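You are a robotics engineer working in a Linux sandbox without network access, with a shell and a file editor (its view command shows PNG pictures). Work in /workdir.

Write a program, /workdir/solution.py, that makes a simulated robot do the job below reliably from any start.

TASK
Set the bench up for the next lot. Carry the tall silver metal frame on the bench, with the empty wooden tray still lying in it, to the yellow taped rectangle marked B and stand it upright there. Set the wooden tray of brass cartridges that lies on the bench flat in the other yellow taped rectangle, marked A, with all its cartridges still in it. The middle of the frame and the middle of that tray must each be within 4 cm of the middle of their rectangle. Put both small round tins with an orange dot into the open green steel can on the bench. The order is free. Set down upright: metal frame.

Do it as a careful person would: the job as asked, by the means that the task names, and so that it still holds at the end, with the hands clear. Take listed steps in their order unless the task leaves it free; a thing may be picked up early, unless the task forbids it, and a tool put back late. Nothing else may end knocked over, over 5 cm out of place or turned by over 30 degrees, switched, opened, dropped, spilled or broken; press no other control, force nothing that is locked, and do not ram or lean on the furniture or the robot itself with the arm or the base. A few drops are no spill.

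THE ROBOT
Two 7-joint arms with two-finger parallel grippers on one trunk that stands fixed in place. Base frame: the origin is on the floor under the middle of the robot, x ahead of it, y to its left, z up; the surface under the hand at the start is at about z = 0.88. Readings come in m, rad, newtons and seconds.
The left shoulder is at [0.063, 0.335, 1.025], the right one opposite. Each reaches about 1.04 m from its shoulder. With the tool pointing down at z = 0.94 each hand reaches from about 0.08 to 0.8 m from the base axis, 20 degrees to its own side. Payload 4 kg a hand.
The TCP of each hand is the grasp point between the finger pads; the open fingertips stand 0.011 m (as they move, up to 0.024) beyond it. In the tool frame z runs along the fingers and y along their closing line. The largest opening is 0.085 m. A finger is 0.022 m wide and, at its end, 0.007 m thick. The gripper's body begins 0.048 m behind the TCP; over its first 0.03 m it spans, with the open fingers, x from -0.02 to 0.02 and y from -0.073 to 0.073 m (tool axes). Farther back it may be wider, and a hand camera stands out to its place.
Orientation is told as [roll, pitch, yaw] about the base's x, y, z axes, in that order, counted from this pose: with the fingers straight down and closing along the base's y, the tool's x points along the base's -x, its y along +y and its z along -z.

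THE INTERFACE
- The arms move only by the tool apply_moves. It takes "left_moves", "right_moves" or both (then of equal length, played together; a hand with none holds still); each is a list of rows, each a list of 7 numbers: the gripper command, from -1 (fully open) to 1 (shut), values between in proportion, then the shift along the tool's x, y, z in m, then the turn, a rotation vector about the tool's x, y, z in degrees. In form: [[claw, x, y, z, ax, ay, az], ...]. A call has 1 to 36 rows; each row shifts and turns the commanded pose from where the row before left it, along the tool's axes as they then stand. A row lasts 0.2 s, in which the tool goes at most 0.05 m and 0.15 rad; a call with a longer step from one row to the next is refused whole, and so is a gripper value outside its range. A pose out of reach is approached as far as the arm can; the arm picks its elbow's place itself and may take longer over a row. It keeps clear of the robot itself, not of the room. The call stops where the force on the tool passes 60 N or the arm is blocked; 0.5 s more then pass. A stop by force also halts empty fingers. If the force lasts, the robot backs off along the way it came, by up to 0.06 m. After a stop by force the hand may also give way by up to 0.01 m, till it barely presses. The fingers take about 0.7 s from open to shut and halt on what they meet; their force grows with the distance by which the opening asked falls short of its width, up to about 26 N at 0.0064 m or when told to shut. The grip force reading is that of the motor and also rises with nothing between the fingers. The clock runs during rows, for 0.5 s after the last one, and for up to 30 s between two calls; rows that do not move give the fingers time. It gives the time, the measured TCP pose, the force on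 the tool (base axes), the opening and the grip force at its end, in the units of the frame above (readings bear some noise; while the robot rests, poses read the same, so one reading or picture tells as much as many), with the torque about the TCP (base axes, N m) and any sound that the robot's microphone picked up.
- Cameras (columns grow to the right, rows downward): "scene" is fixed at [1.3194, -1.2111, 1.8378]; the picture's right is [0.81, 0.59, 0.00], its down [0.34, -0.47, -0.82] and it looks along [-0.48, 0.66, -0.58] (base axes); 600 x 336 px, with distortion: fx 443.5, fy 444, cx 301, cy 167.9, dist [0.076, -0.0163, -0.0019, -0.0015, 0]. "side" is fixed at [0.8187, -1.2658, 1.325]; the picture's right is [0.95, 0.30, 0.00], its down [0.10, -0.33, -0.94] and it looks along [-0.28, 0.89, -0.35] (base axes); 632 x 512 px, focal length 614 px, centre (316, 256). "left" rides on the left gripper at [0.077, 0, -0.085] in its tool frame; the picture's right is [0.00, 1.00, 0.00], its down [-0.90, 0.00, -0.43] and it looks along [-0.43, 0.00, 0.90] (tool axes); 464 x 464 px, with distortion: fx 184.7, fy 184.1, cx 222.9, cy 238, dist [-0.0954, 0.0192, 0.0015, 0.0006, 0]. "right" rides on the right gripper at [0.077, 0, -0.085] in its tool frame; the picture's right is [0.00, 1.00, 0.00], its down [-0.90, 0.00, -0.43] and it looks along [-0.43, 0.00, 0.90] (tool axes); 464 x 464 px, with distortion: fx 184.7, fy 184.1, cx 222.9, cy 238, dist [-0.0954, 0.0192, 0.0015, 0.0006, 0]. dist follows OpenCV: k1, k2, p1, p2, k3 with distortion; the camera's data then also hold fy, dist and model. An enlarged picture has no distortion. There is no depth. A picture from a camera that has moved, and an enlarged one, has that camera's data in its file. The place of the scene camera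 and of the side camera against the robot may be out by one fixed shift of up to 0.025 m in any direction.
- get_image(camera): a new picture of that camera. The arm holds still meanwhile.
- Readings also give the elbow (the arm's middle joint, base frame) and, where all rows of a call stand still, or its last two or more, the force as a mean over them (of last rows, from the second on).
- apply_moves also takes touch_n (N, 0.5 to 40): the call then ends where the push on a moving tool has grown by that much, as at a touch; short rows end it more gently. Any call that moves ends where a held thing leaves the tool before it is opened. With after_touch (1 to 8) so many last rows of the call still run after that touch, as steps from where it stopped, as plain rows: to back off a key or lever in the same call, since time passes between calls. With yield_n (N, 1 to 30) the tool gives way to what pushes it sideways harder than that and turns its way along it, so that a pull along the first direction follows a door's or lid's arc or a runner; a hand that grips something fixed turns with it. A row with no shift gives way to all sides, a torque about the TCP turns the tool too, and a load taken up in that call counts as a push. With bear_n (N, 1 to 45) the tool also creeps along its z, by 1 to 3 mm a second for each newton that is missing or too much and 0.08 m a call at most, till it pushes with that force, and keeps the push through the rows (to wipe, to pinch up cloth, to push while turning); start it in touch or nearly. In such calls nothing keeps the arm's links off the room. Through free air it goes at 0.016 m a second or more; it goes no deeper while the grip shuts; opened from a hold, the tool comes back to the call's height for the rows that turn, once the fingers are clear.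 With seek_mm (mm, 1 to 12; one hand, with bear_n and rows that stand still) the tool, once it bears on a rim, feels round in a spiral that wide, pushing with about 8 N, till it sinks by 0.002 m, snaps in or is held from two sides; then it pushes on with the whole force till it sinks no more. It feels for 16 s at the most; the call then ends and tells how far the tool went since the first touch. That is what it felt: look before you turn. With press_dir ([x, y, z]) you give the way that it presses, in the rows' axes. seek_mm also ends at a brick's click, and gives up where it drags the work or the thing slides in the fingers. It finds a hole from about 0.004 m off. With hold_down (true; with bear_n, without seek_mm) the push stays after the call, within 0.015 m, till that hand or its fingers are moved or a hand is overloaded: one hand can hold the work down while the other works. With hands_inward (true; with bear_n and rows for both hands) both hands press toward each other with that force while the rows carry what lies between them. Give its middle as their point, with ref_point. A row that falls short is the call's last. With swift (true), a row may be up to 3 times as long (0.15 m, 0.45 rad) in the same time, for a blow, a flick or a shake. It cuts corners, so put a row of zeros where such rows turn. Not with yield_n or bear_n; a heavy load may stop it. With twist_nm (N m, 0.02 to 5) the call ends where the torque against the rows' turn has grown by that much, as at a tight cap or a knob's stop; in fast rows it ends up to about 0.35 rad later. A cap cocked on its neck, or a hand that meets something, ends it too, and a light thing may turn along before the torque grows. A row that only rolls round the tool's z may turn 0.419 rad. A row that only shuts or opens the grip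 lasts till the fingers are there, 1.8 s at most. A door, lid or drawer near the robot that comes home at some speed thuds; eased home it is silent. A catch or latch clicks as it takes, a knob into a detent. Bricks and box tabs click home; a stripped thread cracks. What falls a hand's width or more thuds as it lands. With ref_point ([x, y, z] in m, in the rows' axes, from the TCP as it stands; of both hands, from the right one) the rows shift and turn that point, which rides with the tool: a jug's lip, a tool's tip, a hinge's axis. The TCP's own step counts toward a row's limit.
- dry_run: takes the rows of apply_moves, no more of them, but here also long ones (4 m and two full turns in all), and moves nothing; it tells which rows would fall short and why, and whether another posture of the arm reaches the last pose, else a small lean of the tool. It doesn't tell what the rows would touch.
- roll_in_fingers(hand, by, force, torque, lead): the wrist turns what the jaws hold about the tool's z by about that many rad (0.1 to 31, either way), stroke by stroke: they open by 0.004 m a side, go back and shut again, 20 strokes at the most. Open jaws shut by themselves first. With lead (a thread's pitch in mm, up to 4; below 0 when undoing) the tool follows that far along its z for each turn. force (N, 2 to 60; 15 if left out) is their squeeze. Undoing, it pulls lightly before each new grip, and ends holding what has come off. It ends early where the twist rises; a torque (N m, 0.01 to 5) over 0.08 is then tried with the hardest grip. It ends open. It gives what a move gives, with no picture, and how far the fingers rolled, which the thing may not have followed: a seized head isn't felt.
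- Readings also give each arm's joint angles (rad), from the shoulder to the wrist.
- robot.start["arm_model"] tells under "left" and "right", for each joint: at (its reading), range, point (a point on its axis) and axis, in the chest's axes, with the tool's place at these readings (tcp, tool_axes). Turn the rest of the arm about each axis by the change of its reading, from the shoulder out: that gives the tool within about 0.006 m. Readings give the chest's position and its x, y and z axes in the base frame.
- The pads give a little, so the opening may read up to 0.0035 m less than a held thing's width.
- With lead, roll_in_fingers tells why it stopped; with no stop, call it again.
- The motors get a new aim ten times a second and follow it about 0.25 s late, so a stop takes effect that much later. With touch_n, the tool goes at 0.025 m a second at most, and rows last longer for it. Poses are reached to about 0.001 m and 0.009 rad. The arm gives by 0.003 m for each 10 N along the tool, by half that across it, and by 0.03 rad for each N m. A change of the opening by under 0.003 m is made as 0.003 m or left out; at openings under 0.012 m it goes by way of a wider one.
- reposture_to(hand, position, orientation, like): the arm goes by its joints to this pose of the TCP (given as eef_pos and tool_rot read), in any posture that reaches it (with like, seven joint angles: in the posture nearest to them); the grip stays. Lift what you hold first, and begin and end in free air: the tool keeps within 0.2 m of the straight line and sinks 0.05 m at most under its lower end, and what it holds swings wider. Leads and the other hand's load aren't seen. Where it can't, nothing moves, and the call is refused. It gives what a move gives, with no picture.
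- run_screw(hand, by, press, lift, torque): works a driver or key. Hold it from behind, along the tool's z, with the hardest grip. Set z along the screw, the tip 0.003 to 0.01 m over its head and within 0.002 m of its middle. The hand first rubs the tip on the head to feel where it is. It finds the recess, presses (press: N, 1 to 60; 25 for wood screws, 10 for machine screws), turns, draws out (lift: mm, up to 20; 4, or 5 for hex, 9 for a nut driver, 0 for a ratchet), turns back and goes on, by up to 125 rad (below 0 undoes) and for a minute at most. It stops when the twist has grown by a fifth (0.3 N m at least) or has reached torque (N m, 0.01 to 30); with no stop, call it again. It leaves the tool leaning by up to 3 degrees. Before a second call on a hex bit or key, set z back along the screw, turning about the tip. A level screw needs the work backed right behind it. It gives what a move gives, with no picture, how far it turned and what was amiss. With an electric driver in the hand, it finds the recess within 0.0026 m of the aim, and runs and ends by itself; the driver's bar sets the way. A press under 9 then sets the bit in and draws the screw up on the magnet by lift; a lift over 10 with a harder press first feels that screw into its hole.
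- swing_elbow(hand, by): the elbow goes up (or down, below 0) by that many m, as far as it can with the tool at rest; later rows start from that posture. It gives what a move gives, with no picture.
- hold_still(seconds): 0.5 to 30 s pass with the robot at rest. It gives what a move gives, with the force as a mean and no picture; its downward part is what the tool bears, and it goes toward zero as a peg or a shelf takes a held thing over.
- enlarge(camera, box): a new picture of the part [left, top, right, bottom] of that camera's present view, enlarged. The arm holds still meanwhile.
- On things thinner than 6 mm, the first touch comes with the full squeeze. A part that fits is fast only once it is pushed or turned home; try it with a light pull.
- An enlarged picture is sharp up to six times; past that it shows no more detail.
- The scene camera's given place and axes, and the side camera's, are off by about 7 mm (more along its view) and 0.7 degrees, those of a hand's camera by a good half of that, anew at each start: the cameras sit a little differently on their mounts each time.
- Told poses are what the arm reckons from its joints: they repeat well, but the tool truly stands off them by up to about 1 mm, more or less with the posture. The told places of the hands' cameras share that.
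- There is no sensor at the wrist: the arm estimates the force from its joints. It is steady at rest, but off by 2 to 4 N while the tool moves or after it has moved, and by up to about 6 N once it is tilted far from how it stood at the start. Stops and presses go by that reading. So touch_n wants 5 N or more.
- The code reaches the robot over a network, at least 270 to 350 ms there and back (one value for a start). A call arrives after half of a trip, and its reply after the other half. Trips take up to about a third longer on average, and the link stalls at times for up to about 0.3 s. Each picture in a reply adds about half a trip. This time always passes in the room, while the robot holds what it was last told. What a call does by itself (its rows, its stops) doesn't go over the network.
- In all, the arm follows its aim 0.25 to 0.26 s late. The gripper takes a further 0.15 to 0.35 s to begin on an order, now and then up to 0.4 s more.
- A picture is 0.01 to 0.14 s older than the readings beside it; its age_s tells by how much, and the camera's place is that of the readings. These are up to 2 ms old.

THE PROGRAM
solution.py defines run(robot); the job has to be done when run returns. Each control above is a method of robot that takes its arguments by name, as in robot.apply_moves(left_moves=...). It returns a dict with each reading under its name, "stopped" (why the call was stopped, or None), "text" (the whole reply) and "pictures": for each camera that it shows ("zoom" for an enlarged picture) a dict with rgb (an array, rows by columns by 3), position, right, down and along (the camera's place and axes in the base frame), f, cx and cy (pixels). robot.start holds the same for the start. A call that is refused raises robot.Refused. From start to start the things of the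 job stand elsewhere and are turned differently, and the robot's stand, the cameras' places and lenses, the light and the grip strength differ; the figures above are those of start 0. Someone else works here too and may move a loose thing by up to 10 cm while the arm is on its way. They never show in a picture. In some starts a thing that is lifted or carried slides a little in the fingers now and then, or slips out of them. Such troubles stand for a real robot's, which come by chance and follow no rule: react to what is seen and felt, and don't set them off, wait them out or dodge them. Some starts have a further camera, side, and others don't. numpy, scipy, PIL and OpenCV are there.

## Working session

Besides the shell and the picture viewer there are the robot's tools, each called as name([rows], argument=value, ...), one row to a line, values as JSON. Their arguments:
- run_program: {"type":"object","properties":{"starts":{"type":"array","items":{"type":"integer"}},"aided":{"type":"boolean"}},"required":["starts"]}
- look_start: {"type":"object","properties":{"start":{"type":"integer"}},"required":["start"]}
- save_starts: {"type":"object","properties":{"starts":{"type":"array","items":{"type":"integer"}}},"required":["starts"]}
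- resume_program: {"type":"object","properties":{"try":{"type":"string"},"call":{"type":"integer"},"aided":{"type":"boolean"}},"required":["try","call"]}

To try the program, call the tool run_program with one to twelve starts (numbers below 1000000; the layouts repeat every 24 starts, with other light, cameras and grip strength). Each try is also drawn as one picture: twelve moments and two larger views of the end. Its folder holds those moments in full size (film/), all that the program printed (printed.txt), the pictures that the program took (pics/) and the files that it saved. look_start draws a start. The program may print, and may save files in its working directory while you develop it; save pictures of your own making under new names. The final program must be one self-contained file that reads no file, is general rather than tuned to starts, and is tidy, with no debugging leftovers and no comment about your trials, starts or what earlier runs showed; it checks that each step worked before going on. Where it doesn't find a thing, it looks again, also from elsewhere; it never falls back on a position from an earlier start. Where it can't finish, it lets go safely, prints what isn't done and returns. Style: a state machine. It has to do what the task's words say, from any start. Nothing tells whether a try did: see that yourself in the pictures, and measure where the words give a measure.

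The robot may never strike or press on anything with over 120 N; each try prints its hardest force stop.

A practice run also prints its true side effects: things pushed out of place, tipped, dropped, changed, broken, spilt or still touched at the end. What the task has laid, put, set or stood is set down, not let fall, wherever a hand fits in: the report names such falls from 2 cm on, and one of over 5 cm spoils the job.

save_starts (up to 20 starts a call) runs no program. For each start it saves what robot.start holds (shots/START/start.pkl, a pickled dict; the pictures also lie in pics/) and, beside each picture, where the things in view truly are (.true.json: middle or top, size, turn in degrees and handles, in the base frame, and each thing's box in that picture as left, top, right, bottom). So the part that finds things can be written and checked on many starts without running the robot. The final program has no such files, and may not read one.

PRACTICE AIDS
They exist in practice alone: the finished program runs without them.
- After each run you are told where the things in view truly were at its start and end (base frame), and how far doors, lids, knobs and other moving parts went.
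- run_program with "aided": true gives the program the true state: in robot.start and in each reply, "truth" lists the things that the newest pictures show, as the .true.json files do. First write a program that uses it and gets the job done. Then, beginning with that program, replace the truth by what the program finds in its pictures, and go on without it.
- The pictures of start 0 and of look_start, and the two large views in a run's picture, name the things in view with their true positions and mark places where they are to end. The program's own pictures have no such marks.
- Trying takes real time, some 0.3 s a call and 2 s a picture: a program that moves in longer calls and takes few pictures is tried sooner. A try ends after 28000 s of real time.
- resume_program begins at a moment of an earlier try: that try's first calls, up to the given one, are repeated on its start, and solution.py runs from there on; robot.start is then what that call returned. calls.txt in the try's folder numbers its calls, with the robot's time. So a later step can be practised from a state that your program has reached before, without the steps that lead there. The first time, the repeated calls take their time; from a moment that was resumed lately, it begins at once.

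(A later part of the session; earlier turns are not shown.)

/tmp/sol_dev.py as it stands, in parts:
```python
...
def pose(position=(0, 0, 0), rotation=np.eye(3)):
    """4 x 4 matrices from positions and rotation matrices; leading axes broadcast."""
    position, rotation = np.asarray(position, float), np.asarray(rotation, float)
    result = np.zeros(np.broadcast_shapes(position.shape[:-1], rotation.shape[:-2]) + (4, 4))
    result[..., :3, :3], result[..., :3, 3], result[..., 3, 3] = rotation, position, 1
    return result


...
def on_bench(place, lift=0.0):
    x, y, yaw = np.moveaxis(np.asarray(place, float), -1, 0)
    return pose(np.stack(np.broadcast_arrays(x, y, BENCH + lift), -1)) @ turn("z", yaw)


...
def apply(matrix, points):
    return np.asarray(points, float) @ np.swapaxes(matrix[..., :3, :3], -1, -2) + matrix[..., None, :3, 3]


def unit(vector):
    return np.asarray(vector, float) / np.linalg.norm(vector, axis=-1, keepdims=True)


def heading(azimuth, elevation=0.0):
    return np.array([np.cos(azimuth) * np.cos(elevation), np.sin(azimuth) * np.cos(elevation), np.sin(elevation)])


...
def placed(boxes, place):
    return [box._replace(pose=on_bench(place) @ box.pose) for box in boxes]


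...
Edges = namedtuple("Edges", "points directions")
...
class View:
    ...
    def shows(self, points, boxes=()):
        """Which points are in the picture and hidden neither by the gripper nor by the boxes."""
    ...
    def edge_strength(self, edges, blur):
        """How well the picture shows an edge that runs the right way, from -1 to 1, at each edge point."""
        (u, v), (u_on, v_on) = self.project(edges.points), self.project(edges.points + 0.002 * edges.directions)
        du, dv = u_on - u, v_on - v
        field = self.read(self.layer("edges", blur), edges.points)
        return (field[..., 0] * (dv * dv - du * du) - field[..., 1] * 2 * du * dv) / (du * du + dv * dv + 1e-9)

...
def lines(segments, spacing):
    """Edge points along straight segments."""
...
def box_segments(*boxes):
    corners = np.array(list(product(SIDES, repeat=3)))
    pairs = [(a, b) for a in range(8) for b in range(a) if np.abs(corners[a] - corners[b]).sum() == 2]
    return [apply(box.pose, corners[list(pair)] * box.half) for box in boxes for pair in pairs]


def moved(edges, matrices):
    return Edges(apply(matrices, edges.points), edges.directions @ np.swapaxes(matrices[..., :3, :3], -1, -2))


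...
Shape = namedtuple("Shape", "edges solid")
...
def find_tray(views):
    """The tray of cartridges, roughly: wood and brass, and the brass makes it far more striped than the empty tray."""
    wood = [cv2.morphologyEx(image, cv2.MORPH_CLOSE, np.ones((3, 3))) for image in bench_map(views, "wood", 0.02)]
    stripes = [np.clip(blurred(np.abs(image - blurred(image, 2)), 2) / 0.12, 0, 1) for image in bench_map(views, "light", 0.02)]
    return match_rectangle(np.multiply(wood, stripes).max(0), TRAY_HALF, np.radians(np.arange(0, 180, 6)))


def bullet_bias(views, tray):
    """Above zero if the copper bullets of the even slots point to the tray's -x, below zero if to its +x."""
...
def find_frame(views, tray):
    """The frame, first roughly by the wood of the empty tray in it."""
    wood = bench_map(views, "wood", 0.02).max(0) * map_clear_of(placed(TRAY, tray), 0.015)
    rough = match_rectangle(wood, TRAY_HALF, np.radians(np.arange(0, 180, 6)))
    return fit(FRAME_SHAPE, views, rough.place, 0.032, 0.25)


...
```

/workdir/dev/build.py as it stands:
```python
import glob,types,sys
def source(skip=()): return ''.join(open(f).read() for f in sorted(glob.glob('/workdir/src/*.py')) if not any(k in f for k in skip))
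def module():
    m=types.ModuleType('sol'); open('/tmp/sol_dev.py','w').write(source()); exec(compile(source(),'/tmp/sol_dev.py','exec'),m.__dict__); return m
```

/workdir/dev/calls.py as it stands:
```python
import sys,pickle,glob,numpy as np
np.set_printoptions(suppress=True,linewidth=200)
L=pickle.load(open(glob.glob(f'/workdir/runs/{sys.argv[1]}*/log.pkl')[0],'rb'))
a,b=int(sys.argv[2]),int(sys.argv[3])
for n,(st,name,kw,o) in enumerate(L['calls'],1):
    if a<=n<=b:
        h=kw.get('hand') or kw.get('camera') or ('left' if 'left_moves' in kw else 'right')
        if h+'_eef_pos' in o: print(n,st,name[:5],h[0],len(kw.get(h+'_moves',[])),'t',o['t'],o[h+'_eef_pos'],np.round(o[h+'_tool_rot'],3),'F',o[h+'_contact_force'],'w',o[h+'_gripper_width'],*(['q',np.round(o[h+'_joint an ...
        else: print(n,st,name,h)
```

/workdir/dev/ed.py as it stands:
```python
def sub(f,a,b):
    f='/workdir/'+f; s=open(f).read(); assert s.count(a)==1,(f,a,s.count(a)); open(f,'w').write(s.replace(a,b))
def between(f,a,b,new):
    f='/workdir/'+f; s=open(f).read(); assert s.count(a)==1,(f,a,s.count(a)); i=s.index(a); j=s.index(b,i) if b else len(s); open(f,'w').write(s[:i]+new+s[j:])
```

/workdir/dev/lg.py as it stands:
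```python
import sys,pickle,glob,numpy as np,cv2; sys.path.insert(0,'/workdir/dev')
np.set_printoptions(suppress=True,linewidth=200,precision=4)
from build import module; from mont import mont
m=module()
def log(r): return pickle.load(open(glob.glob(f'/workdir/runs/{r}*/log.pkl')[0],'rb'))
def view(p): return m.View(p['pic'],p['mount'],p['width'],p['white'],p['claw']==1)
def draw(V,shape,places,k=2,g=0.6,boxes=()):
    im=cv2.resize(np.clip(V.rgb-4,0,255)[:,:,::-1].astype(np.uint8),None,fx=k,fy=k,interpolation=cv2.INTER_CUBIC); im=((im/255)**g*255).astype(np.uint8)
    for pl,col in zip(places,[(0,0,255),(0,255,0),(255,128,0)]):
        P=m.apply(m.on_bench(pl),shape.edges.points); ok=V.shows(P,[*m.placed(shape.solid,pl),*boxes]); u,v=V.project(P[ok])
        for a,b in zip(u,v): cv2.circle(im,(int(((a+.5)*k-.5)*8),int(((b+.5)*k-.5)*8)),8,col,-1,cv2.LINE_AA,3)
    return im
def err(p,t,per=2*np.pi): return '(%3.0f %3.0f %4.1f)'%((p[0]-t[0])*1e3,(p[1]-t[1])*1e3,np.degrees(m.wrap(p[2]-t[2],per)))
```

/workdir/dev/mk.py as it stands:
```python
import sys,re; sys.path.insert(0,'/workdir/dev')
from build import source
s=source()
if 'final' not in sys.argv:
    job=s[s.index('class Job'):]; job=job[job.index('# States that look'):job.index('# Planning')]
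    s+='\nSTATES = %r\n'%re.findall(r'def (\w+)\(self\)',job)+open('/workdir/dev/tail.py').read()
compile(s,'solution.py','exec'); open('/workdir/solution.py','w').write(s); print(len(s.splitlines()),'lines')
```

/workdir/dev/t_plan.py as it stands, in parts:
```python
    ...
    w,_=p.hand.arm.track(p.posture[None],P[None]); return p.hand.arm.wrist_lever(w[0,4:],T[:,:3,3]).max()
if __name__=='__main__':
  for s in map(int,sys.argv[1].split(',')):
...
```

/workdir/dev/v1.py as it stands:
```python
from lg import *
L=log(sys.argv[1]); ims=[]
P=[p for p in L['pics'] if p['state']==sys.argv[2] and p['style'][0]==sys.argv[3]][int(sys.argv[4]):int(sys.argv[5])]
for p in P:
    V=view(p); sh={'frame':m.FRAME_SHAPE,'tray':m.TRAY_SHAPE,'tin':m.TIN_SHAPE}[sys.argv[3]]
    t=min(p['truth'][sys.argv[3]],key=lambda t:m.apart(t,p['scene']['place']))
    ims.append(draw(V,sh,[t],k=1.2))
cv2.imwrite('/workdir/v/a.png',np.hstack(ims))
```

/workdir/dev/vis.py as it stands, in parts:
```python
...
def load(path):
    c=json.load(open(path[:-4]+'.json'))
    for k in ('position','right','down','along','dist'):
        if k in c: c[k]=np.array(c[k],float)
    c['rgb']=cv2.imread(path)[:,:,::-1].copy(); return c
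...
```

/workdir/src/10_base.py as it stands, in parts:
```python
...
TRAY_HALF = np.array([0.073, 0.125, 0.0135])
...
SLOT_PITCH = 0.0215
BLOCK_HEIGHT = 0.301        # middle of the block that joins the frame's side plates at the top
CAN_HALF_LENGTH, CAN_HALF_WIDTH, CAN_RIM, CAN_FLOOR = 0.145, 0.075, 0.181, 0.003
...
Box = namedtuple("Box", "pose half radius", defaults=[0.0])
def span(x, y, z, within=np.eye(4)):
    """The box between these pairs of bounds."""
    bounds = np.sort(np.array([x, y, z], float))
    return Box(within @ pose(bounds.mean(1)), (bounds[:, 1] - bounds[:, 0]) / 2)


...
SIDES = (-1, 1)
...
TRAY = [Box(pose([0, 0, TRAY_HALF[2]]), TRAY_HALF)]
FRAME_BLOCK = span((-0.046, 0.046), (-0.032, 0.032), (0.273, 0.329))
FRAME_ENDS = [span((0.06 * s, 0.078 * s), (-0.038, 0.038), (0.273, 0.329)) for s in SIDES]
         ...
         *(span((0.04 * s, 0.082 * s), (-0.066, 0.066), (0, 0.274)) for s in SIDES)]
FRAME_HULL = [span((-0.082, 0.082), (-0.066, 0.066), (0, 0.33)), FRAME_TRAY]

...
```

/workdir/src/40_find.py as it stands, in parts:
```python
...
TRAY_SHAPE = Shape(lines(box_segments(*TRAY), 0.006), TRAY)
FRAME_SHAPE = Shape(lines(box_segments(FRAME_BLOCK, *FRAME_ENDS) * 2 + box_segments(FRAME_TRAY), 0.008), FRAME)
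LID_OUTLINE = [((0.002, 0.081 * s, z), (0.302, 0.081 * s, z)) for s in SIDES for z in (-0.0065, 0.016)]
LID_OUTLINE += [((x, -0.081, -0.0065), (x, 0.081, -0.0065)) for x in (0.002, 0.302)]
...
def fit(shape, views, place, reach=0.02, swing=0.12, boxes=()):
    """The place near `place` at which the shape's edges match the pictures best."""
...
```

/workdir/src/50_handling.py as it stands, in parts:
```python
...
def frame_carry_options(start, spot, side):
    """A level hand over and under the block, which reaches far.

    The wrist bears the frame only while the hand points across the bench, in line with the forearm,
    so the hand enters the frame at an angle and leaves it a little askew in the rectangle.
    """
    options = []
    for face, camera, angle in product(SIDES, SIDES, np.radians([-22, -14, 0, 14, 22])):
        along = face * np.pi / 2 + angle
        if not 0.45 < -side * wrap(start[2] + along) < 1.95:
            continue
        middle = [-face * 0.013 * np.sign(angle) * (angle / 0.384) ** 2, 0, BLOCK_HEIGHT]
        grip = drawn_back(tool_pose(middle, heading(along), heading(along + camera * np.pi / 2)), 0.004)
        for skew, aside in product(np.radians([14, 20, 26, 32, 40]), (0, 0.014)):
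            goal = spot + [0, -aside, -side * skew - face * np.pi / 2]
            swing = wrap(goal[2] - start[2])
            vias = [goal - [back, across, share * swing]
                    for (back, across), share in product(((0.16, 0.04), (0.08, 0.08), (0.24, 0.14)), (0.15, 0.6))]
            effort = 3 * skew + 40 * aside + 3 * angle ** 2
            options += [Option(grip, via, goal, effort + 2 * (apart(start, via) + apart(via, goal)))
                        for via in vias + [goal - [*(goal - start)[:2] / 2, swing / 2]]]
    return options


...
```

View /workdir/v/a.png

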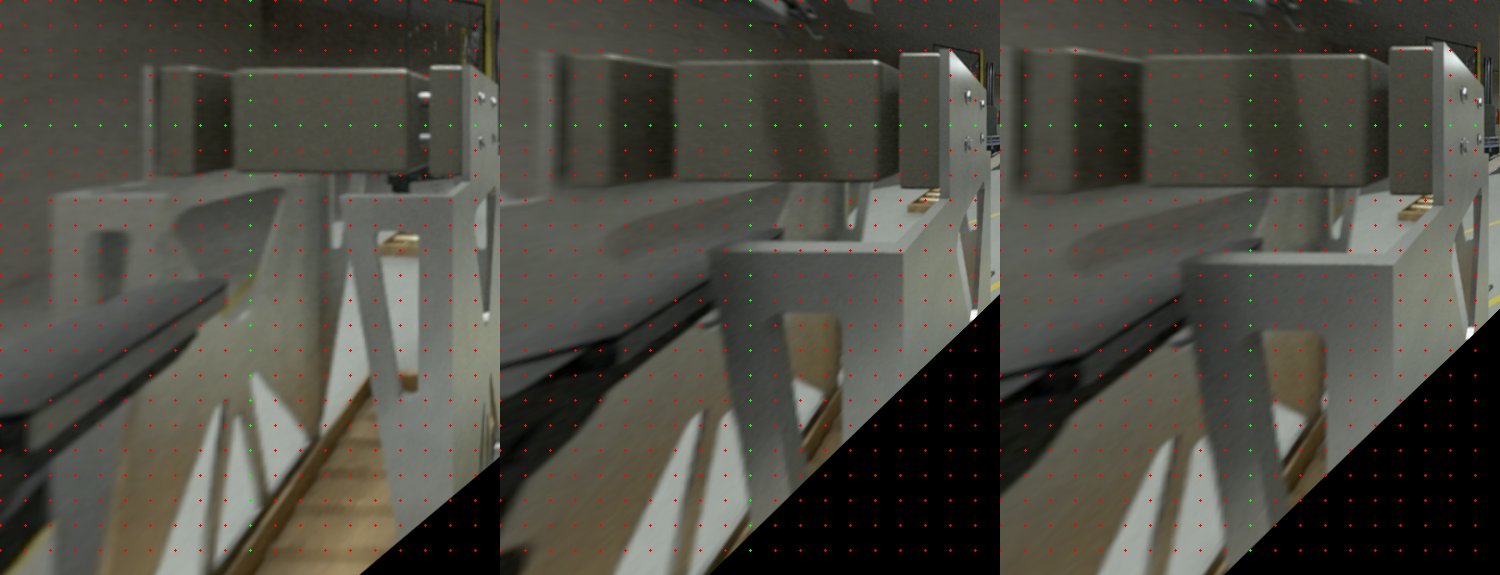

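```bash
cd /workdir; cat > dev/t_fd.py <<'E'
from lg import *
import glob
views=[]
for f in sorted(glob.glob('/workdir/runs/01[2-9]*/log.pkl')):
    try: L=pickle.load(open(f,'rb'))
    except Exception as e: print(f,e); continue
    if not isinstance(L,dict) or 'pics' not in L: continue
    for p in L['pics']:
        if isinstance(p,dict) and p.get('style') and p['style'][0]=='frame' and p['state']=='grasp': views.append((f[14:17],p['style'][1],view(p),p['truth']['frame'][0]))
print([(a,b) for a,b,_,_ in views])
P=dict(hx=0.046,hy=0.032,z0=0.275,z1=0.329,x0=0.06,x1=0.076,ey=0.038,e0=0.275,e1=0.329,x2=0.08,ty=0.04,t1=0.33,xf=0.037,yf=0.066,zf=0.271,xg=0.062,ts=0.275)
def shape(P):
    g=P; sp=m.span; S=m.SIDES
    blk=sp((-g['hx'],g['hx']),(-g['hy'],g['hy']),(g['z0'],g['z1']))
    ends=[sp((g['x0']*s,g['x1']*s),(-g['ey'],g['ey']),(g['e0'],g['e1'])) for s in S]
    tabs=[sp((g['x1']*s,g['x2']*s),(-g['ty'],g['ty']),(g['ts'],g['t1'])) for s in S]
    seg=m.box_segments(blk,*ends)
    for s in S:
        seg+=[[(g['x2']*s,-g['ty'],g['t1']),(g['x2']*s,g['ty'],g['t1'])]]
        for r in S:
            seg+=[[(g['x2']*s,g['ty']*r,g['ts']),(g['x2']*s,g['ty']*r,g['t1'])],[(g['xf']*s,g['yf']*r,g['zf']),(g['x2']*s,g['yf']*r,g['zf'])],
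                  [(g['x2']*s,g['yf']*r,g['zf']),(g['x2']*s,g['yf']*r,0.15)],[(g['xf']*s,g['yf']*r,g['zf']),(g['xg']*s,g['yf']*r,0.15)]]
    plates=[sp((g['x1']*s,g['x2']*s),(-g['yf'],g['yf']),(0,g['zf'])) for s in S]+[sp((0.045*s,g['x2']*s),((g['yf']-0.004)*r,g['yf']*r),(0,g['zf'])) for s in S for r in S]
    pts=[];dirs=[]
    for a,b in np.array(seg,float):
        n=8; pts.append(a+np.outer((np.arange(n)+.5)/n,b-a)); dirs.append(np.tile(m.unit(b-a),(n,1)))
    return m.Shape(m.Edges(np.concatenate(pts),np.concatenate(dirs)),[blk,*ends,*tabs,*plates])
if __name__=='__main__':
  use=[v for k,v in enumerate(views) if not (v[1]<0.06 and np.linalg.norm(v[2].pose[:3,3]-m.on_bench(v[3],0.3)[:3,3])<0.125)]
  print(len(use))
  def score(P,blur,masks):
    sh=shape(P); t=0
    for (_,_,V,tr),ok in zip(use,masks):
        e=m.moved(sh.edges,m.on_bench(tr)); t+=V.edge_strength(m.Edges(e.points[ok],e.directions[ok]),blur).sum()
    return t/sum(k.sum() for k in masks)
  for blur in (2,1,0.5,0):
    sh=shape(P); masks=[V.shows(m.apply(m.on_bench(tr),sh.edges.points),m.placed(sh.solid,tr)) for _,_,V,tr in use]
    for k in P:
        c=[(score({**P,k:P[k]+d},blur,masks),P[k]+d) for d in np.arange(-4,5)*(0.0007 if blur>=1 else 0.0003)]
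        P[k]=max(c)[1]
    print(blur,round(max(c)[0],3),{k:round(float(v),4) for k,v in P.items()})
  sh=shape(P); pickle.dump(P,open('/tmp/P.pkl','wb'))
  cv2.imwrite('/workdir/v/a.png',np.hstack([draw(V,sh,[tr],k=1.2) for _,_,V,tr in (use[0],use[-2],use[-1])]))
E
python3 dev/t_fd.py
```

```text
[('012', 0.056), ('012', 0.056), ('012', 0.056), ('015', 0.057), ('015', 0.057), ('015', 0.057), ('015', 0.057), ('015', 0.057), ('015', 0.057), ('015', 0.057), ('015', 0.057), ('015', 0.057)]
8
2 0.352 {'hx': 0.0453, 'hy': 0.0306, 'z0': 0.2757, 'z1': 0.3283, 'x0': 0.06, 'x1': 0.076, 'ey': 0.0373, 'e0': 0.2743, 'e1': 0.329, 'x2': 0.0814, 'ty': 0.0386, 't1': 0.3293, 'xf': 0.0342, 'yf': 0.0653, 'zf': 0.2724, 'xg': 0.0592, 'ts': 0.2764}
1 0.429 {'hx': 0.0453, 'hy': 0.0306, 'z0': 0.2757, 'z1': 0.329, 'x0': 0.06, 'x1': 0.076, 'ey': 0.0373, 'e0': 0.2743, 'e1': 0.3297, 'x2': 0.0821, 'ty': 0.0372, 't1': 0.3286, 'xf': 0.0356, 'yf': 0.0667, 'zf': 0.2724, 'xg': 0.0585, 'ts': 0.2757}
0.5 0.483 {'hx': 0.0447, 'hy': 0.0309, 'z0': 0.2763, 'z1': 0.3293, 'x0': 0.0594, 'x1': 0.0772, 'ey': 0.037, 'e0': 0.2743, 'e1': 0.3297, 'x2': 0.0818, 'ty': 0.0375, 't1': 0.3289, 'xf': 0.0368, 'yf': 0.0667, 'zf': 0.2733, 'xg': 0.0576, 'ts': 0.2763}
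0 0.497 {'hx': 0.0447, 'hy': 0.0306, 'z0': 0.2763, 'z1': 0.3296, 'x0': 0.0594, 'x1': 0.0772, 'ey': 0.0367, 'e0': 0.274, 'e1': 0.3297, 'x2': 0.0818, 'ty': 0.0375, 't1': 0.3289, 'xf': 0.0371, 'yf': 0.0664, 'zf': 0.2733, 'xg': 0.0567, 'ts': 0.2763}
```

View /workdir/v/a.png

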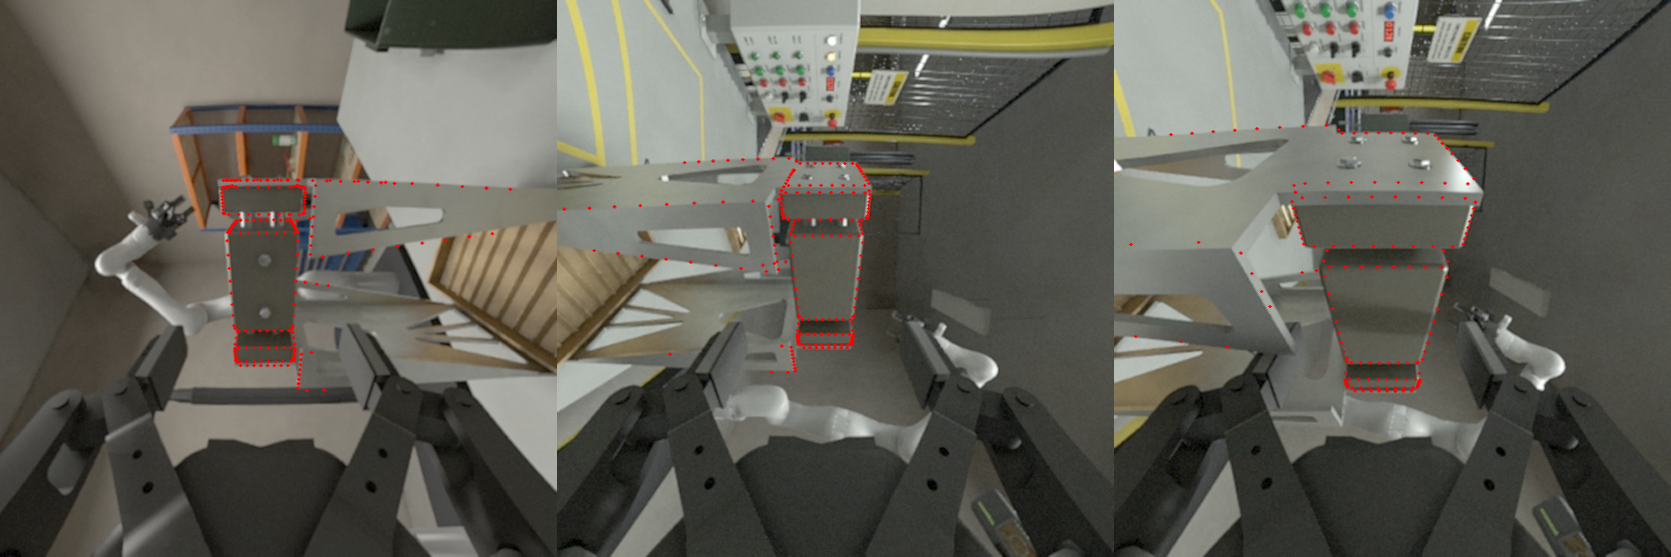

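```bash
cd /workdir; cat > /tmp/e.py <<'E'
import sys; sys.path.insert(0,'/workdir/dev')
from ed import *
sub('src/10_base.py','BLOCK_HEIGHT = 0.301 ','BLOCK_HEIGHT = 0.302 ')
between('src/10_base.py','FRAME_BLOCK = span','FRAME_HULL =','''FRAME_BLOCK = span((-0.045, 0.045), (-0.031, 0.031), (0.276, 0.3295))
FRAME_ENDS = [span((0.0595 * s, 0.077 * s), (-0.037, 0.037), (0.2745, 0.3295)) for s in SIDES]
FRAME_TABS = [span((0.077 * s, 0.082 * s), (-0.0375, 0.0375), (0.273, 0.3295)) for s in SIDES]
FRAME_TRAY = Box(pose([0, 0, 0.0175]), TRAY_HALF)
FRAME = [FRAME_BLOCK, FRAME_TRAY, *FRAME_ENDS, *FRAME_TABS,
         *(span((0.037 * s, 0.082 * s), (-0.0665, 0.0665), (0, 0.273)) for s in SIDES)]
''')
between('src/40_find.py','FRAME_SHAPE = Shape','LID_OUTLINE = [','''FLANGE_OUTLINE = np.array([(0.057, 0.0665, 0.15), (0.037, 0.0665, 0.273), (0.082, 0.0665, 0.273), (0.082, 0.0665, 0.15)])
TAB_OUTLINE = np.array([(0.082, 0.0375, 0.276), (0.082, 0.0375, 0.3295), (0.082, 0, 0.3295)])
PLATE_OUTLINE = [outline[k:k + 2] * (s, t, 1) for outline in (FLANGE_OUTLINE, TAB_OUTLINE)
                 for k in range(len(outline) - 1) for s, t in product(SIDES, SIDES)]
FRAME_SHEETS = [*(span((0.077 * s, 0.082 * s), (-0.0665, 0.0665), (0, 0.273)) for s in SIDES),
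                *(span((0.055 * s, 0.082 * s), (0.0625 * t, 0.0665 * t), (0, 0.273)) for s, t in product(SIDES, SIDES))]
FRAME_SHAPE = Shape(lines(box_segments(FRAME_BLOCK, *FRAME_ENDS, FRAME_TRAY) + PLATE_OUTLINE, 0.007),
                    [FRAME_BLOCK, FRAME_TRAY, *FRAME_ENDS, *FRAME_TABS, *FRAME_SHEETS])
''')
E
python3 /tmp/e.py; cat > dev/t_ff.py <<'E'
from lg import *
import glob
rng=np.random.default_rng(0)
for f in sorted(glob.glob('/workdir/runs/0*/log.pkl')):
    if int(f[14:17])<12: continue
    L=pickle.load(open(f,'rb'))
    if not isinstance(L,dict) or 'pics' not in L: continue
    for p in L['pics']:
        if isinstance(p,dict) and p.get('style') and p['style'][0]=='frame' and p['state']=='grasp':
            V=view(p); t=p['truth']['frame'][0]; s=m.fit(m.FRAME_SHAPE,[V],t+rng.normal(0,1,3)*[0.004,0.004,0.02],0.02,0.1)
            s2=m.fit(m.FRAME_SHAPE,[V],t+[0.05,-0.04,0.3],0.02,0.1)
            print(f[14:17],p['n'],p['style'][1],'%.3f'%np.linalg.norm(V.pose[:3,3]-m.on_bench(t,0.3)[:3,3]),err(s.place,t,np.pi),'%.2f'%s.quality,'wrong %.2f'%s2.quality)
E
python3 dev/t_ff.py; cat dev/t_find.py; cat dev/surv.py
```

```text
012 89 0.056 0.211 ( -1   2  0.8) 0.55 wrong 0.22
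012 91 0.056 0.163 ( -0   2 -0.3) 0.56 wrong 0.21
012 93 0.056 0.113 ( -2   4  0.2) 0.57 wrong 0.11
015 79 0.057 0.212 (  1  -1  0.8) 0.52 wrong 0.15
015 81 0.057 0.147 ( -1  -1  0.6) 0.57 wrong 0.09
015 83 0.057 0.104 ( -1  -1  0.9) 0.41 wrong 0.16
015 101 0.057 0.213 (  1  -1  0.9) 0.52 wrong 0.26
015 103 0.057 0.150 ( -0  -1  0.7) 0.54 wrong 0.10
015 105 0.057 0.105 ( -1  -1  0.8) 0.39 wrong 0.13
015 123 0.057 0.212 (  1  -2  0.8) 0.53 wrong 0.27
015 125 0.057 0.145 ( -0  -1  0.6) 0.57 wrong 0.14
015 127 0.057 0.103 ( -1  -2  1.1) 0.35 wrong 0.21
import sys,time; sys.path.insert(0,'/workdir/dev')
from build import module; from truth import *; from feas import canpose
m=module(); M=pickle.load(open('/workdir/dev/mounts.pkl','rb'))
def err(p,t,per=180): return '(%4.0f %4.0f %5.1f)'%((p[0]-t[0])*1e3,(p[1]-t[1])*1e3,m.wrap(np.degrees(p[2])-t[2],per))
for s in map(int,sys.argv[1].split(',')):
    d=surv(s); t=truth(s); t0=time.time()
    V=[m.View(d['views'][k][1],M[s,h],0.085) for k,h in enumerate(('left','right'))]
    sp=m.find_spots(V); tr,tq=m.find_tray(V); fr,fq=m.find_frame(V,tr.place); cn,cq,c2=m.find_can(V,m.placed(m.FRAME_HULL,fr.place)); tr=m.fit(m.TRAY_SHAPE,V[1:],tr.place,0.016,0.1,m.placed(m.FRAME_HULL,fr.place))
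    print('%2d'%s,'B',err(sp[0],(*t['B'][:2],0)),'A',err(sp[1],(*t['A'][:2],0)),'tray',err(tr.place,t['tray']),'%.2f %.2f'%(tr.quality,tq),'fr',err(fr.place,t['frame']),'%.2f'%fr.quality,'can',err(cn.place,canpose(s),360),'%.2f/%.2f'%(cn.quality,c2),err(cq.place,canpose(s)),'%.2f'%cq.quality,'%.0fs'%(time.time()-t0),flush=True)
import pickle,glob
def surv(s): return pickle.load(open(glob.glob(f'/workdir/runs/00[678]_start{s}/data.pkl')[0],'rb'))
```

```bash
cd /workdir; cat > /tmp/e.py <<'E'
import sys; sys.path.insert(0,'/workdir/dev')
from ed import *
sub('src/50_handling.py',"heading(along + camera * np.pi / 2)), 0.004)","heading(along + camera * np.pi / 2)), 0.007 + 0.012 * abs(angle))")
sub('dev/mk.py',"compile(s,","if 'notins' in sys.argv: s+='\\nJob.plan_tin = lambda self: []\\n'\ncompile(s,")
E
python3 /tmp/e.py; python3 dev/mk.py notins
```

```text
1503 lines
```

run_program(starts=[1,2], aided=true)

```text
start 1: the program ran to its end; ended at 155 s after 69 calls; force stops 0; side effects: none; picture: runs/016_start1/film.png
truly, at the start (base frame, m): metal frame middle [0.515, 0.041, 1.045], turned 30.0 degrees; taped spot B top [0.8, 0.07, 0.88], turned -90.0 degrees; part-filled wooden tray middle [0.643, -0.529, 0.893], turned -147.0 degrees; taped spot A top [0.8, -0.2, 0.88], turned -90.0 degrees; orange-dot desiccant tin middle [0.476, 0.313, 0.887], turned 11.0 degrees; lot 2208 steel can top [0.8, 0.31, 0.883], turned 90.0 degrees; orange-dot desiccant tin middle [0.555, 0.503, 0.887], turned 153.0 degrees; empty wooden tray middle [0.515, 0.041, 0.897], turned 30.0 degrees
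truly, at the end (base frame, m): metal frame middle [0.801, 0.075, 1.045], turned 67.0 degrees; taped spot B top [0.8, 0.07, 0.88], turned -90.0 degrees; part-filled wooden tray middle [0.81, -0.197, 0.893], turned -91.0 degrees; taped spot A top [0.8, -0.2, 0.88], turned -90.0 degrees; orange-dot desiccant tin middle [0.476, 0.313, 0.887], turned 11.0 degrees; lot 2208 steel can top [0.8, 0.31, 0.883], turned 90.0 degrees; orange-dot desiccant tin middle [0.555, 0.503, 0.887], turned 153.0 degrees
truly, parts that move: bench scale tare button slides from 0 (shut) to 2 (open) mm: -0 at the start, -0 to -0 on the way, -0 at the end; can lid turns from 0 (shut) to 103 (open) degrees: 103 at the start, 103 to 103 on the way, 103 at the end; can latch turns from 0 (shut) to 70 (open) degrees: -0 at the start, -0 to -0 on the way, -0 at the end
@4 survey frame(2 3 0.0) tray(4 4 0.4) can(5 4 0.5) tin(5 1) tin(4 1)
 plan frame 0.057 left 4.1;  frame(1 -1 0.8)  frame(-0 -1 0.8)  frame(4 -2 -3.0)@29 survey frame(1 5 0.5) tray(4 4 0.5) can(4 5 -0.3) tin(5 1) tin(4 1)
 plan tray 0.004 right 2.8;  tray(-2 5 0.1)  tray(-2 6 0.1)  tray(-0 7 0.4)@57 survey frame(1 5 0.5) tray(7 1 0.2) can(3 4 0.1) tin(4 1) tin(4 1)
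Not done: 0 of the two tins are in the can
calls 69 real 108 cpu 15

start 2: the program ran to its end; ended at 156 s after 72 calls; force stops 0; side effects: none; picture: runs/016_start2/film.png
truly, at the start (base frame, m): metal frame middle [0.422, 0.072, 1.045], turned 53.0 degrees; taped spot B top [0.75, 0.07, 0.88], turned -90.0 degrees; part-filled wooden tray middle [0.402, -0.443, 0.893], turned -143.0 degrees; taped spot A top [0.75, -0.2, 0.88], turned -90.0 degrees; orange-dot desiccant tin middle [0.374, 0.261, 0.887], turned -60.0 degrees; orange-dot desiccant tin middle [0.325, 0.344, 0.887], turned 74.0 degrees; empty wooden tray middle [0.422, 0.072, 0.897], turned 53.0 degrees; brass cartridge middle [0.35, -0.374, 0.893], turned -50.0 degrees; brass cartridge middle [0.337, -0.357, 0.893], turned -50.0 degrees
truly, at the end (base frame, m): metal frame middle [0.744, 0.074, 1.045], turned 68.0 degrees; taped spot B top [0.75, 0.07, 0.88], turned -90.0 degrees; part-filled wooden tray middle [0.402, -0.443, 0.893], turned -143.0 degrees; taped spot A top [0.75, -0.2, 0.88], turned -90.0 degrees; orange-dot desiccant tin middle [0.374, 0.261, 0.887], turned -60.0 degrees; lot 2208 steel can top [0.75, 0.31, 0.883], turned 90.0 degrees; orange-dot desiccant tin middle [0.325, 0.344, 0.887], turned 74.0 degrees
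truly, parts that move: bench scale tare button slides from 0 (shut) to 2 (open) mm: -0 at the start, -0 to -0 on the way, -0 at the end; can lid turns from 0 (shut) to 103 (open) degrees: 103 at the start, 103 to 103 on the way, 103 at the end; can latch turns from 0 (shut) to 70 (open) degrees: -0 at the start, -0 to -0 on the way, -0 at the end
@4 survey frame(-1 -2 -1.4) tray:None can(-1 1 0.2) tin(-5 2) tin(-5 2)
 plan frame 0.064 right 6.5;  frame(-1 -0 0.3)  frame(0 -1 -0.1)  frame(0 -1 1.4)@29 survey frame(-2 -1 -0.6) tray:None can(1 0 0.2) tin(-5 2) tin(-5 1)
 plan frame 0.057 left 5.2;  frame(2 1 -0.1)  frame(2 0 -0.7)  frame(2 -6 -4.1)@59 survey frame:None tray:None can(-0 0 0.1) tin(-5 2) tin(-5 2)
Not done: the frame is not seen standing in B
Not done: the tray of cartridges is not seen lying in A
Not done: 0 of the two tins are in the can
calls 72 real 121 cpu 13
```

```bash
cd /workdir; python3 dev/calls.py 016_start1 18 57; python3 -c "
import cv2; im=cv2.imread('runs/016_start1/film.png'); print(im.shape); cv2.imwrite('v/a.png',cv2.resize(im,None,fx=0.7,fy=0.7,interpolation=cv2.INTER_AREA))"
```

```text
18 grasp get_image left
19 grasp apply l 3 t 47.9 [0.4908, 0.1047, 1.1819] [ 1.574  0.002 -2.85 ] F [1.6, 1.6, 6.0] w 0.0852 
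20 grasp get_image left
21 grasp apply l 4 t 51.9 [0.5071, 0.0468, 1.1821] [ 1.574  0.002 -2.85 ] F [0.4, 1.2, 3.4] w 0.0852 
22 grasp get_image left
23 grasp apply l 1 t 54.6 [0.5069, 0.0469, 1.1822] [ 1.576  0.    -2.85 ] F [0.1, 0.6, 3.8] w 0.0559 
24 carry_frame apply l 5 t 57.3 [0.5082, 0.0475, 1.2053] [ 1.564 -0.005 -2.848] F [1.2, 1.4, -17.6] w 0.0559 
25 carry_frame apply l 36 t 65.4 [0.7609, 0.0678, 1.202] [ 1.56  -0.005 -2.276] F [2.2, 1.1, -19.4] w 0.0559 
26 carry_frame apply l 4 t 67.0 [0.7938, 0.0759, 1.2004] [ 1.56  -0.004 -2.197] F [3.3, 1.7, -20.8] w 0.0559 
27 put_down apply l 7 t 69.3 [0.7912, 0.0752, 1.1825] [ 1.566  0.    -2.199] F [2.5, 2.5, -12.4] w 0.0559 
28 put_down apply l 1 t 72.0 [0.7918, 0.0755, 1.1786] [ 1.567  0.    -2.201] F [2.4, 2.1, 4.7] w 0.0852 
29 put_down apply l 8 t 74.5 [0.7021, 0.139, 1.1816] [ 1.567  0.002 -2.201] F [3.7, 1.5, 3.7] w 0.0852 
30 survey repos l 0 t 75.9 [0.7042, 0.1307, 1.1793] [ 1.496  0.058 -2.225] F [3.6, 2.3, 2.3] w 0.0852 
31 survey repos l 0 t 78.1 [0.6469, 0.0368, 1.1466] [ 1.138  0.616 -2.653] F [3.5, 1.4, 3.7] w 0.0852 
32 survey repos l 0 t 81.0 [0.6163, 0.0512, 1.193] [ 0.644  0.708 -3.11 ] F [1.9, 0.7, 1.7] w 0.0852 
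33 survey repos l 0 t 83.9 [0.5256, 0.142, 1.3097] [0.183 0.677 2.96 ] F [0.6, 1.7, 0.7] w 0.0852 
34 survey repos l 0 t 86.7 [0.3221, 0.2684, 1.4329] [0.002 0.656 3.135] F [3.5, 0.9, 0.7] w 0.0852 
35 survey repos r 0 t 89.2 [0.3198, -0.4018, 1.4334] [0.003 0.656 2.646] F [-0.5, -0.3, -0.6] w 0.0852 
36 survey repos r 0 t 91.5 [0.3224, -0.2686, 1.4334] [ 0.     0.653 -3.142] F [-0.2, -1.6, 0.2] w 0.0852 
37 survey get_image left
38 survey get_image right
39 survey enlarge right
40 survey enlarge left
41 survey enlarge left
42 survey enlarge left
43 approach repos l 0 t 102.0 [0.3204, 0.4021, 1.4326] [ 0.     0.66  -2.644] F [2.5, 1.6, 0.6] w 0.0852 
44 approach repos l 0 t 104.4 [0.2535, 0.518, 1.4332] [ 0.     0.655 -2.142] F [3.1, 1.7, 0.8] w 0.0852 
45 approach apply r 1 t 106.3 [0.3225, -0.2684, 1.4335] [-0.002  0.651 -3.142] F [-0.8, -1.2, 0.0] w 0.026 
46 approach repos r 0 t 108.7 [0.566, -0.3542, 1.2754] [-0.153  0.382  2.578] F [0.8, -1.0, -0.2] w 0.026 
47 approach repos r 0 t 111.2 [0.689, -0.4585, 1.0103] [0.    0.262 2.157] F [0.4, 0.9, -1.6] w 0.026 
48 grasp get_image right
49 grasp apply r 3 t 114.6 [0.6891, -0.4682, 0.9674] [0.    0.262 2.148] F [0.3, 0.5, -0.1] w 0.026 
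50 grasp get_image right
51 grasp apply r 4 t 118.3 [0.6973, -0.4797, 0.914] [-0.002  0.262  2.148] F [-0.3, 1.1, -0.5] w 0.026 
52 grasp get_image right
53 grasp apply r 1 t 120.3 [0.6968, -0.4801, 0.9144] [0.    0.262 2.148] F [-2.5, -0.5, -0.4] w 0.004 
54 slide_tray apply r 36 t 128.6 [0.7874, -0.1662, 0.9143] [0.    0.263 3.012] F [-1.5, -1.7, -2.0] w 0.004 
55 slide_tray apply r 5 t 130.6 [0.7984, -0.1265, 0.9145] [0.002 0.26  3.133] F [-1.8, -2.6, -1.4] w 0.004 
56 put_down apply r 1 t 132.1 [0.7994, -0.1258, 0.9141] [-0.002  0.263  3.138] F [0.1, 0.7, -1.9] w 0.026 
57 put_down apply r 8 t 134.6 [0.7737, -0.1262, 1.011] [-0.002  0.262  3.14 ] F [0.6, -0.6, -1.8] w 0.026 
(1000, 1280, 3)
```

View /workdir/v/a.png

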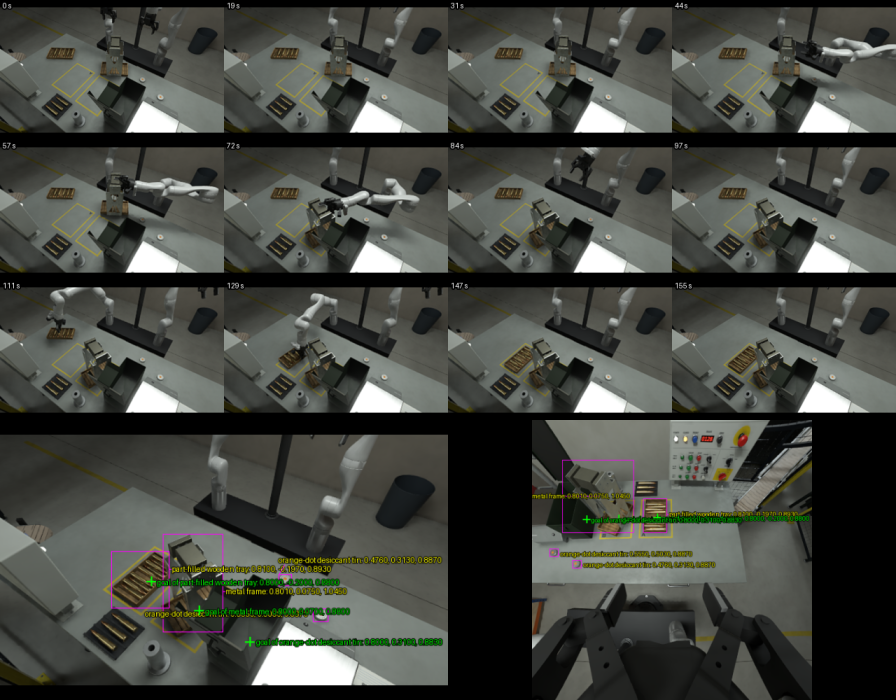

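```bash
cd /workdir; python3 dev/v1.py 016_start1 grasp tray 0 3; cat > /tmp/t.py <<'E'
import sys; sys.path.insert(0,'/workdir/dev')
from lg import *
L=log('016_start2'); P=[p for p in L['pics'] if p['state']=='survey']
print([(p['n'],p['hand'],p['zoom']) for p in P])
ims=[cv2.resize(p['pic']['rgb'][:,:,::-1],(400,400)) for p in P if p['n'] in (5,6,7,8) ]+[cv2.resize(p['pic']['rgb'][:,:,::-1],(400,400)) for p in P if p['n']>59][:4]
cv2.imwrite('/workdir/v/b.png',np.vstack([np.hstack(ims[:4]),np.hstack(ims[4:8])]))
E
python3 /tmp/t.py
```

```text
[(7, 'left', False), (8, 'right', False), (9, 'right', True), (10, 'left', True), (11, 'left', True), (12, 'left', True), (13, 'left', True), (14, 'left', True), (34, 'left', False), (35, 'right', False), (36, 'right', True), (37, 'left', True), (38, 'left', True), (39, 'left', True), (67, 'left', False), (68, 'right', False), (69, 'right', True), (70, 'left', True), (71, 'left', True), (72, 'left', True)]Traceback (most recent call last):
  File "/tmp/t.py", line 6, in <module>
    cv2.imwrite('/workdir/v/b.png',np.vstack([np.hstack(ims[:4]),np.hstack(ims[4:8])]))
                                   ~~~~~~~~~^^^^^^^^^^^^^^^^^^^^^^^^^^^^^^^^^^^^^^^^^^
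    return _nx.concatenate(arrs, 0, dtype=dtype, casting=casting)
           ~~~~~~~~~~~~~~~^^^^^^^^^^^^^^^^^^^^^^^^^^^^^^^^^^^^^^^
ValueError: all the input array dimensions except for the concatenation axis must match exactly, but along dimension 1, the array at index 0 has size 1600 and the array at index 1 has size 800
```

View /workdir/v/a.png

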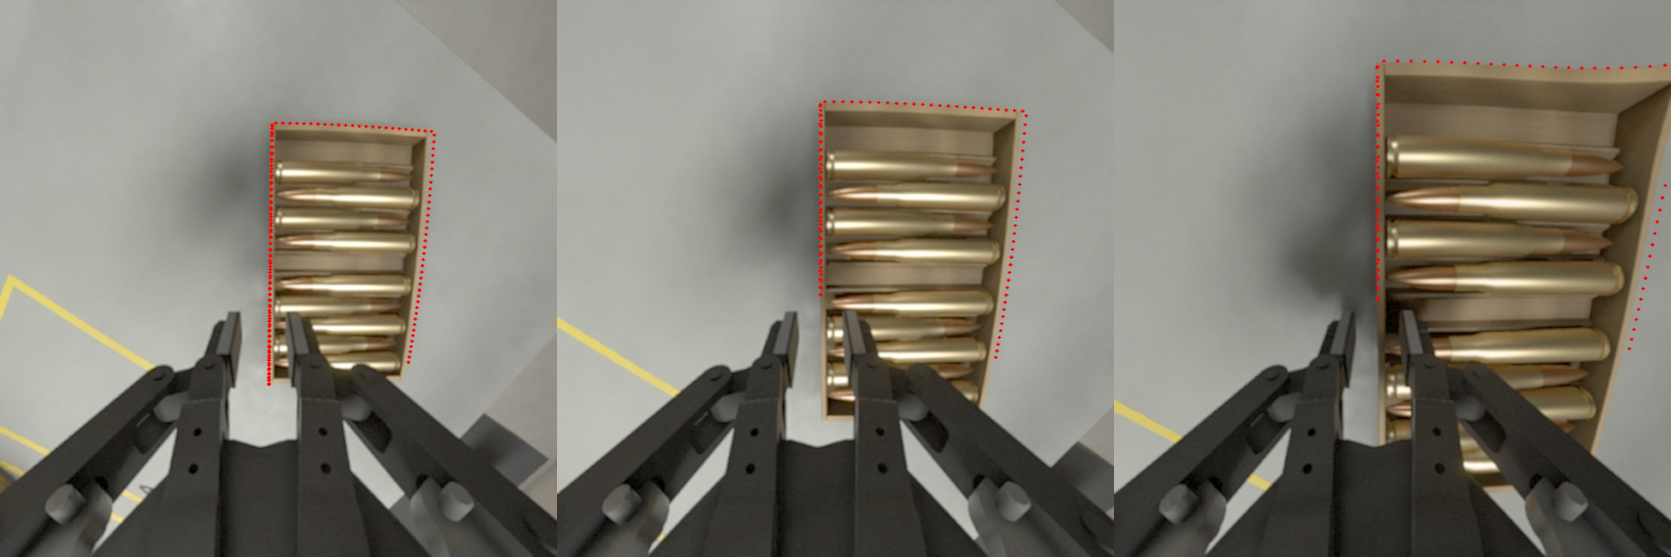

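View /workdir/v/b.png

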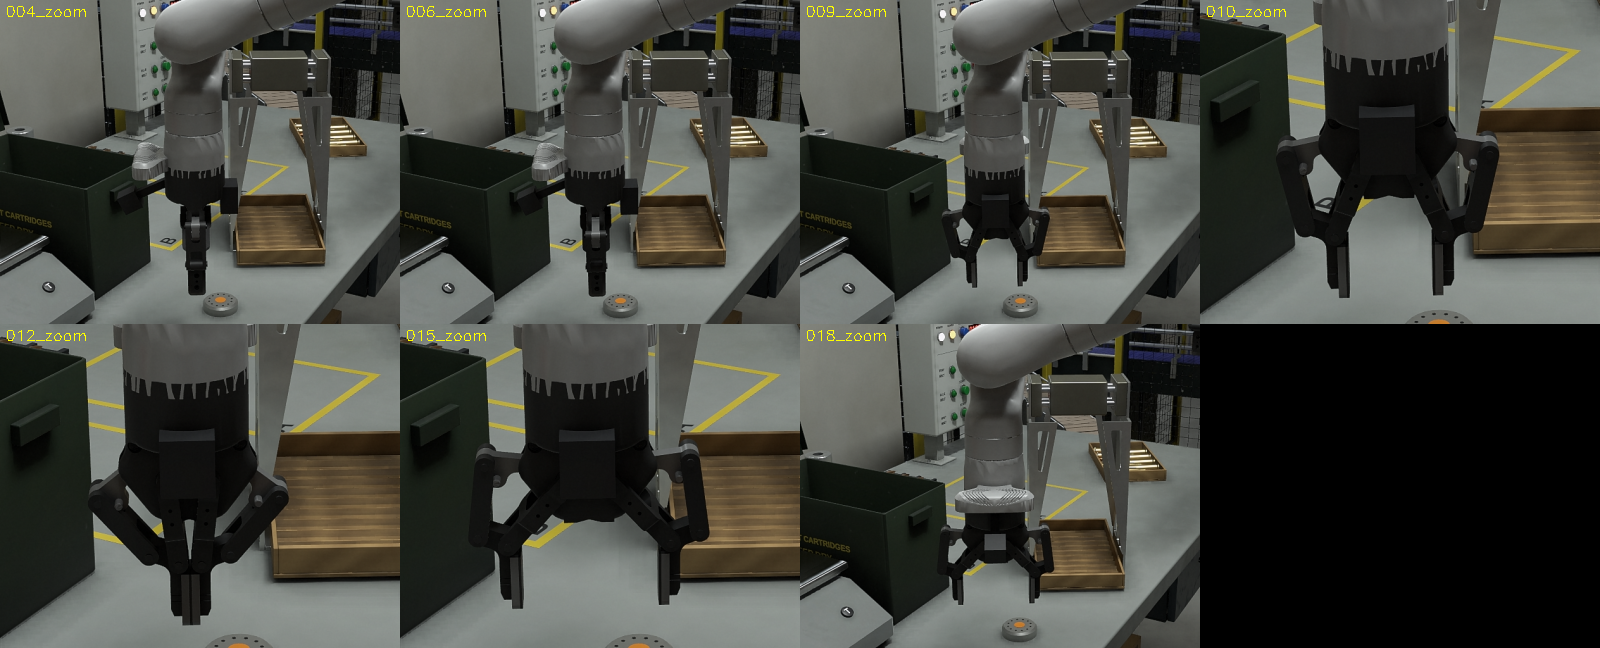

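```bash
cd /workdir; cat > /tmp/t.py <<'E'
import sys; sys.path.insert(0,'/workdir/dev')
from lg import *
L=log('016_start2'); P={p['n']:p for p in L['pics'] if p['state']=='survey'}
ims=[cv2.resize(P[n]['pic']['rgb'][:,:,::-1],(380,380)) for n in (8,9,67,68)]
cv2.imwrite('/workdir/v/b.png',np.hstack(ims))
for a,b,z in ((7,8,9),(67,68,69)):
    V=[view(P[a]),view(P[b])]; t=P[a]['truth']
    tr=m.find_tray(V); fr=m.find_frame(V,tr.place); print(err(tr.place,t['tray'][0],np.pi),tr.quality,err(fr.place,t['frame'][0],np.pi),fr.quality, m.fit(m.FRAME_SHAPE,V,t['frame'][0]).quality)
    Z=view(P[z]); pl,q=m.fit(m.TRAY_SHAPE,[Z],tr.place,0.024,0.14); print(err(pl,t['tray'][0]),q,m.bullet_bias([Z],pl),m.bullet_bias([Z],t['tray'][0]))
E
python3 /tmp/t.py
```

```text
( -7  18 -1.0) 0.7516944408416748 ( -1  -2 -1.4) 0.36378631014541296 0.3643501744125829
(  1  -4 -180.0) 0.7227218452541307 -0.0197078725323081 0.005700737237930298
( -7  18 -1.0) 0.7484129667282104 (-29  13  0.2) 0.15499593965675798 0.392790958503234
(  0  -4 -180.0) 0.7225728528252964 -0.01741560734808445 0.0023467252030968666
```

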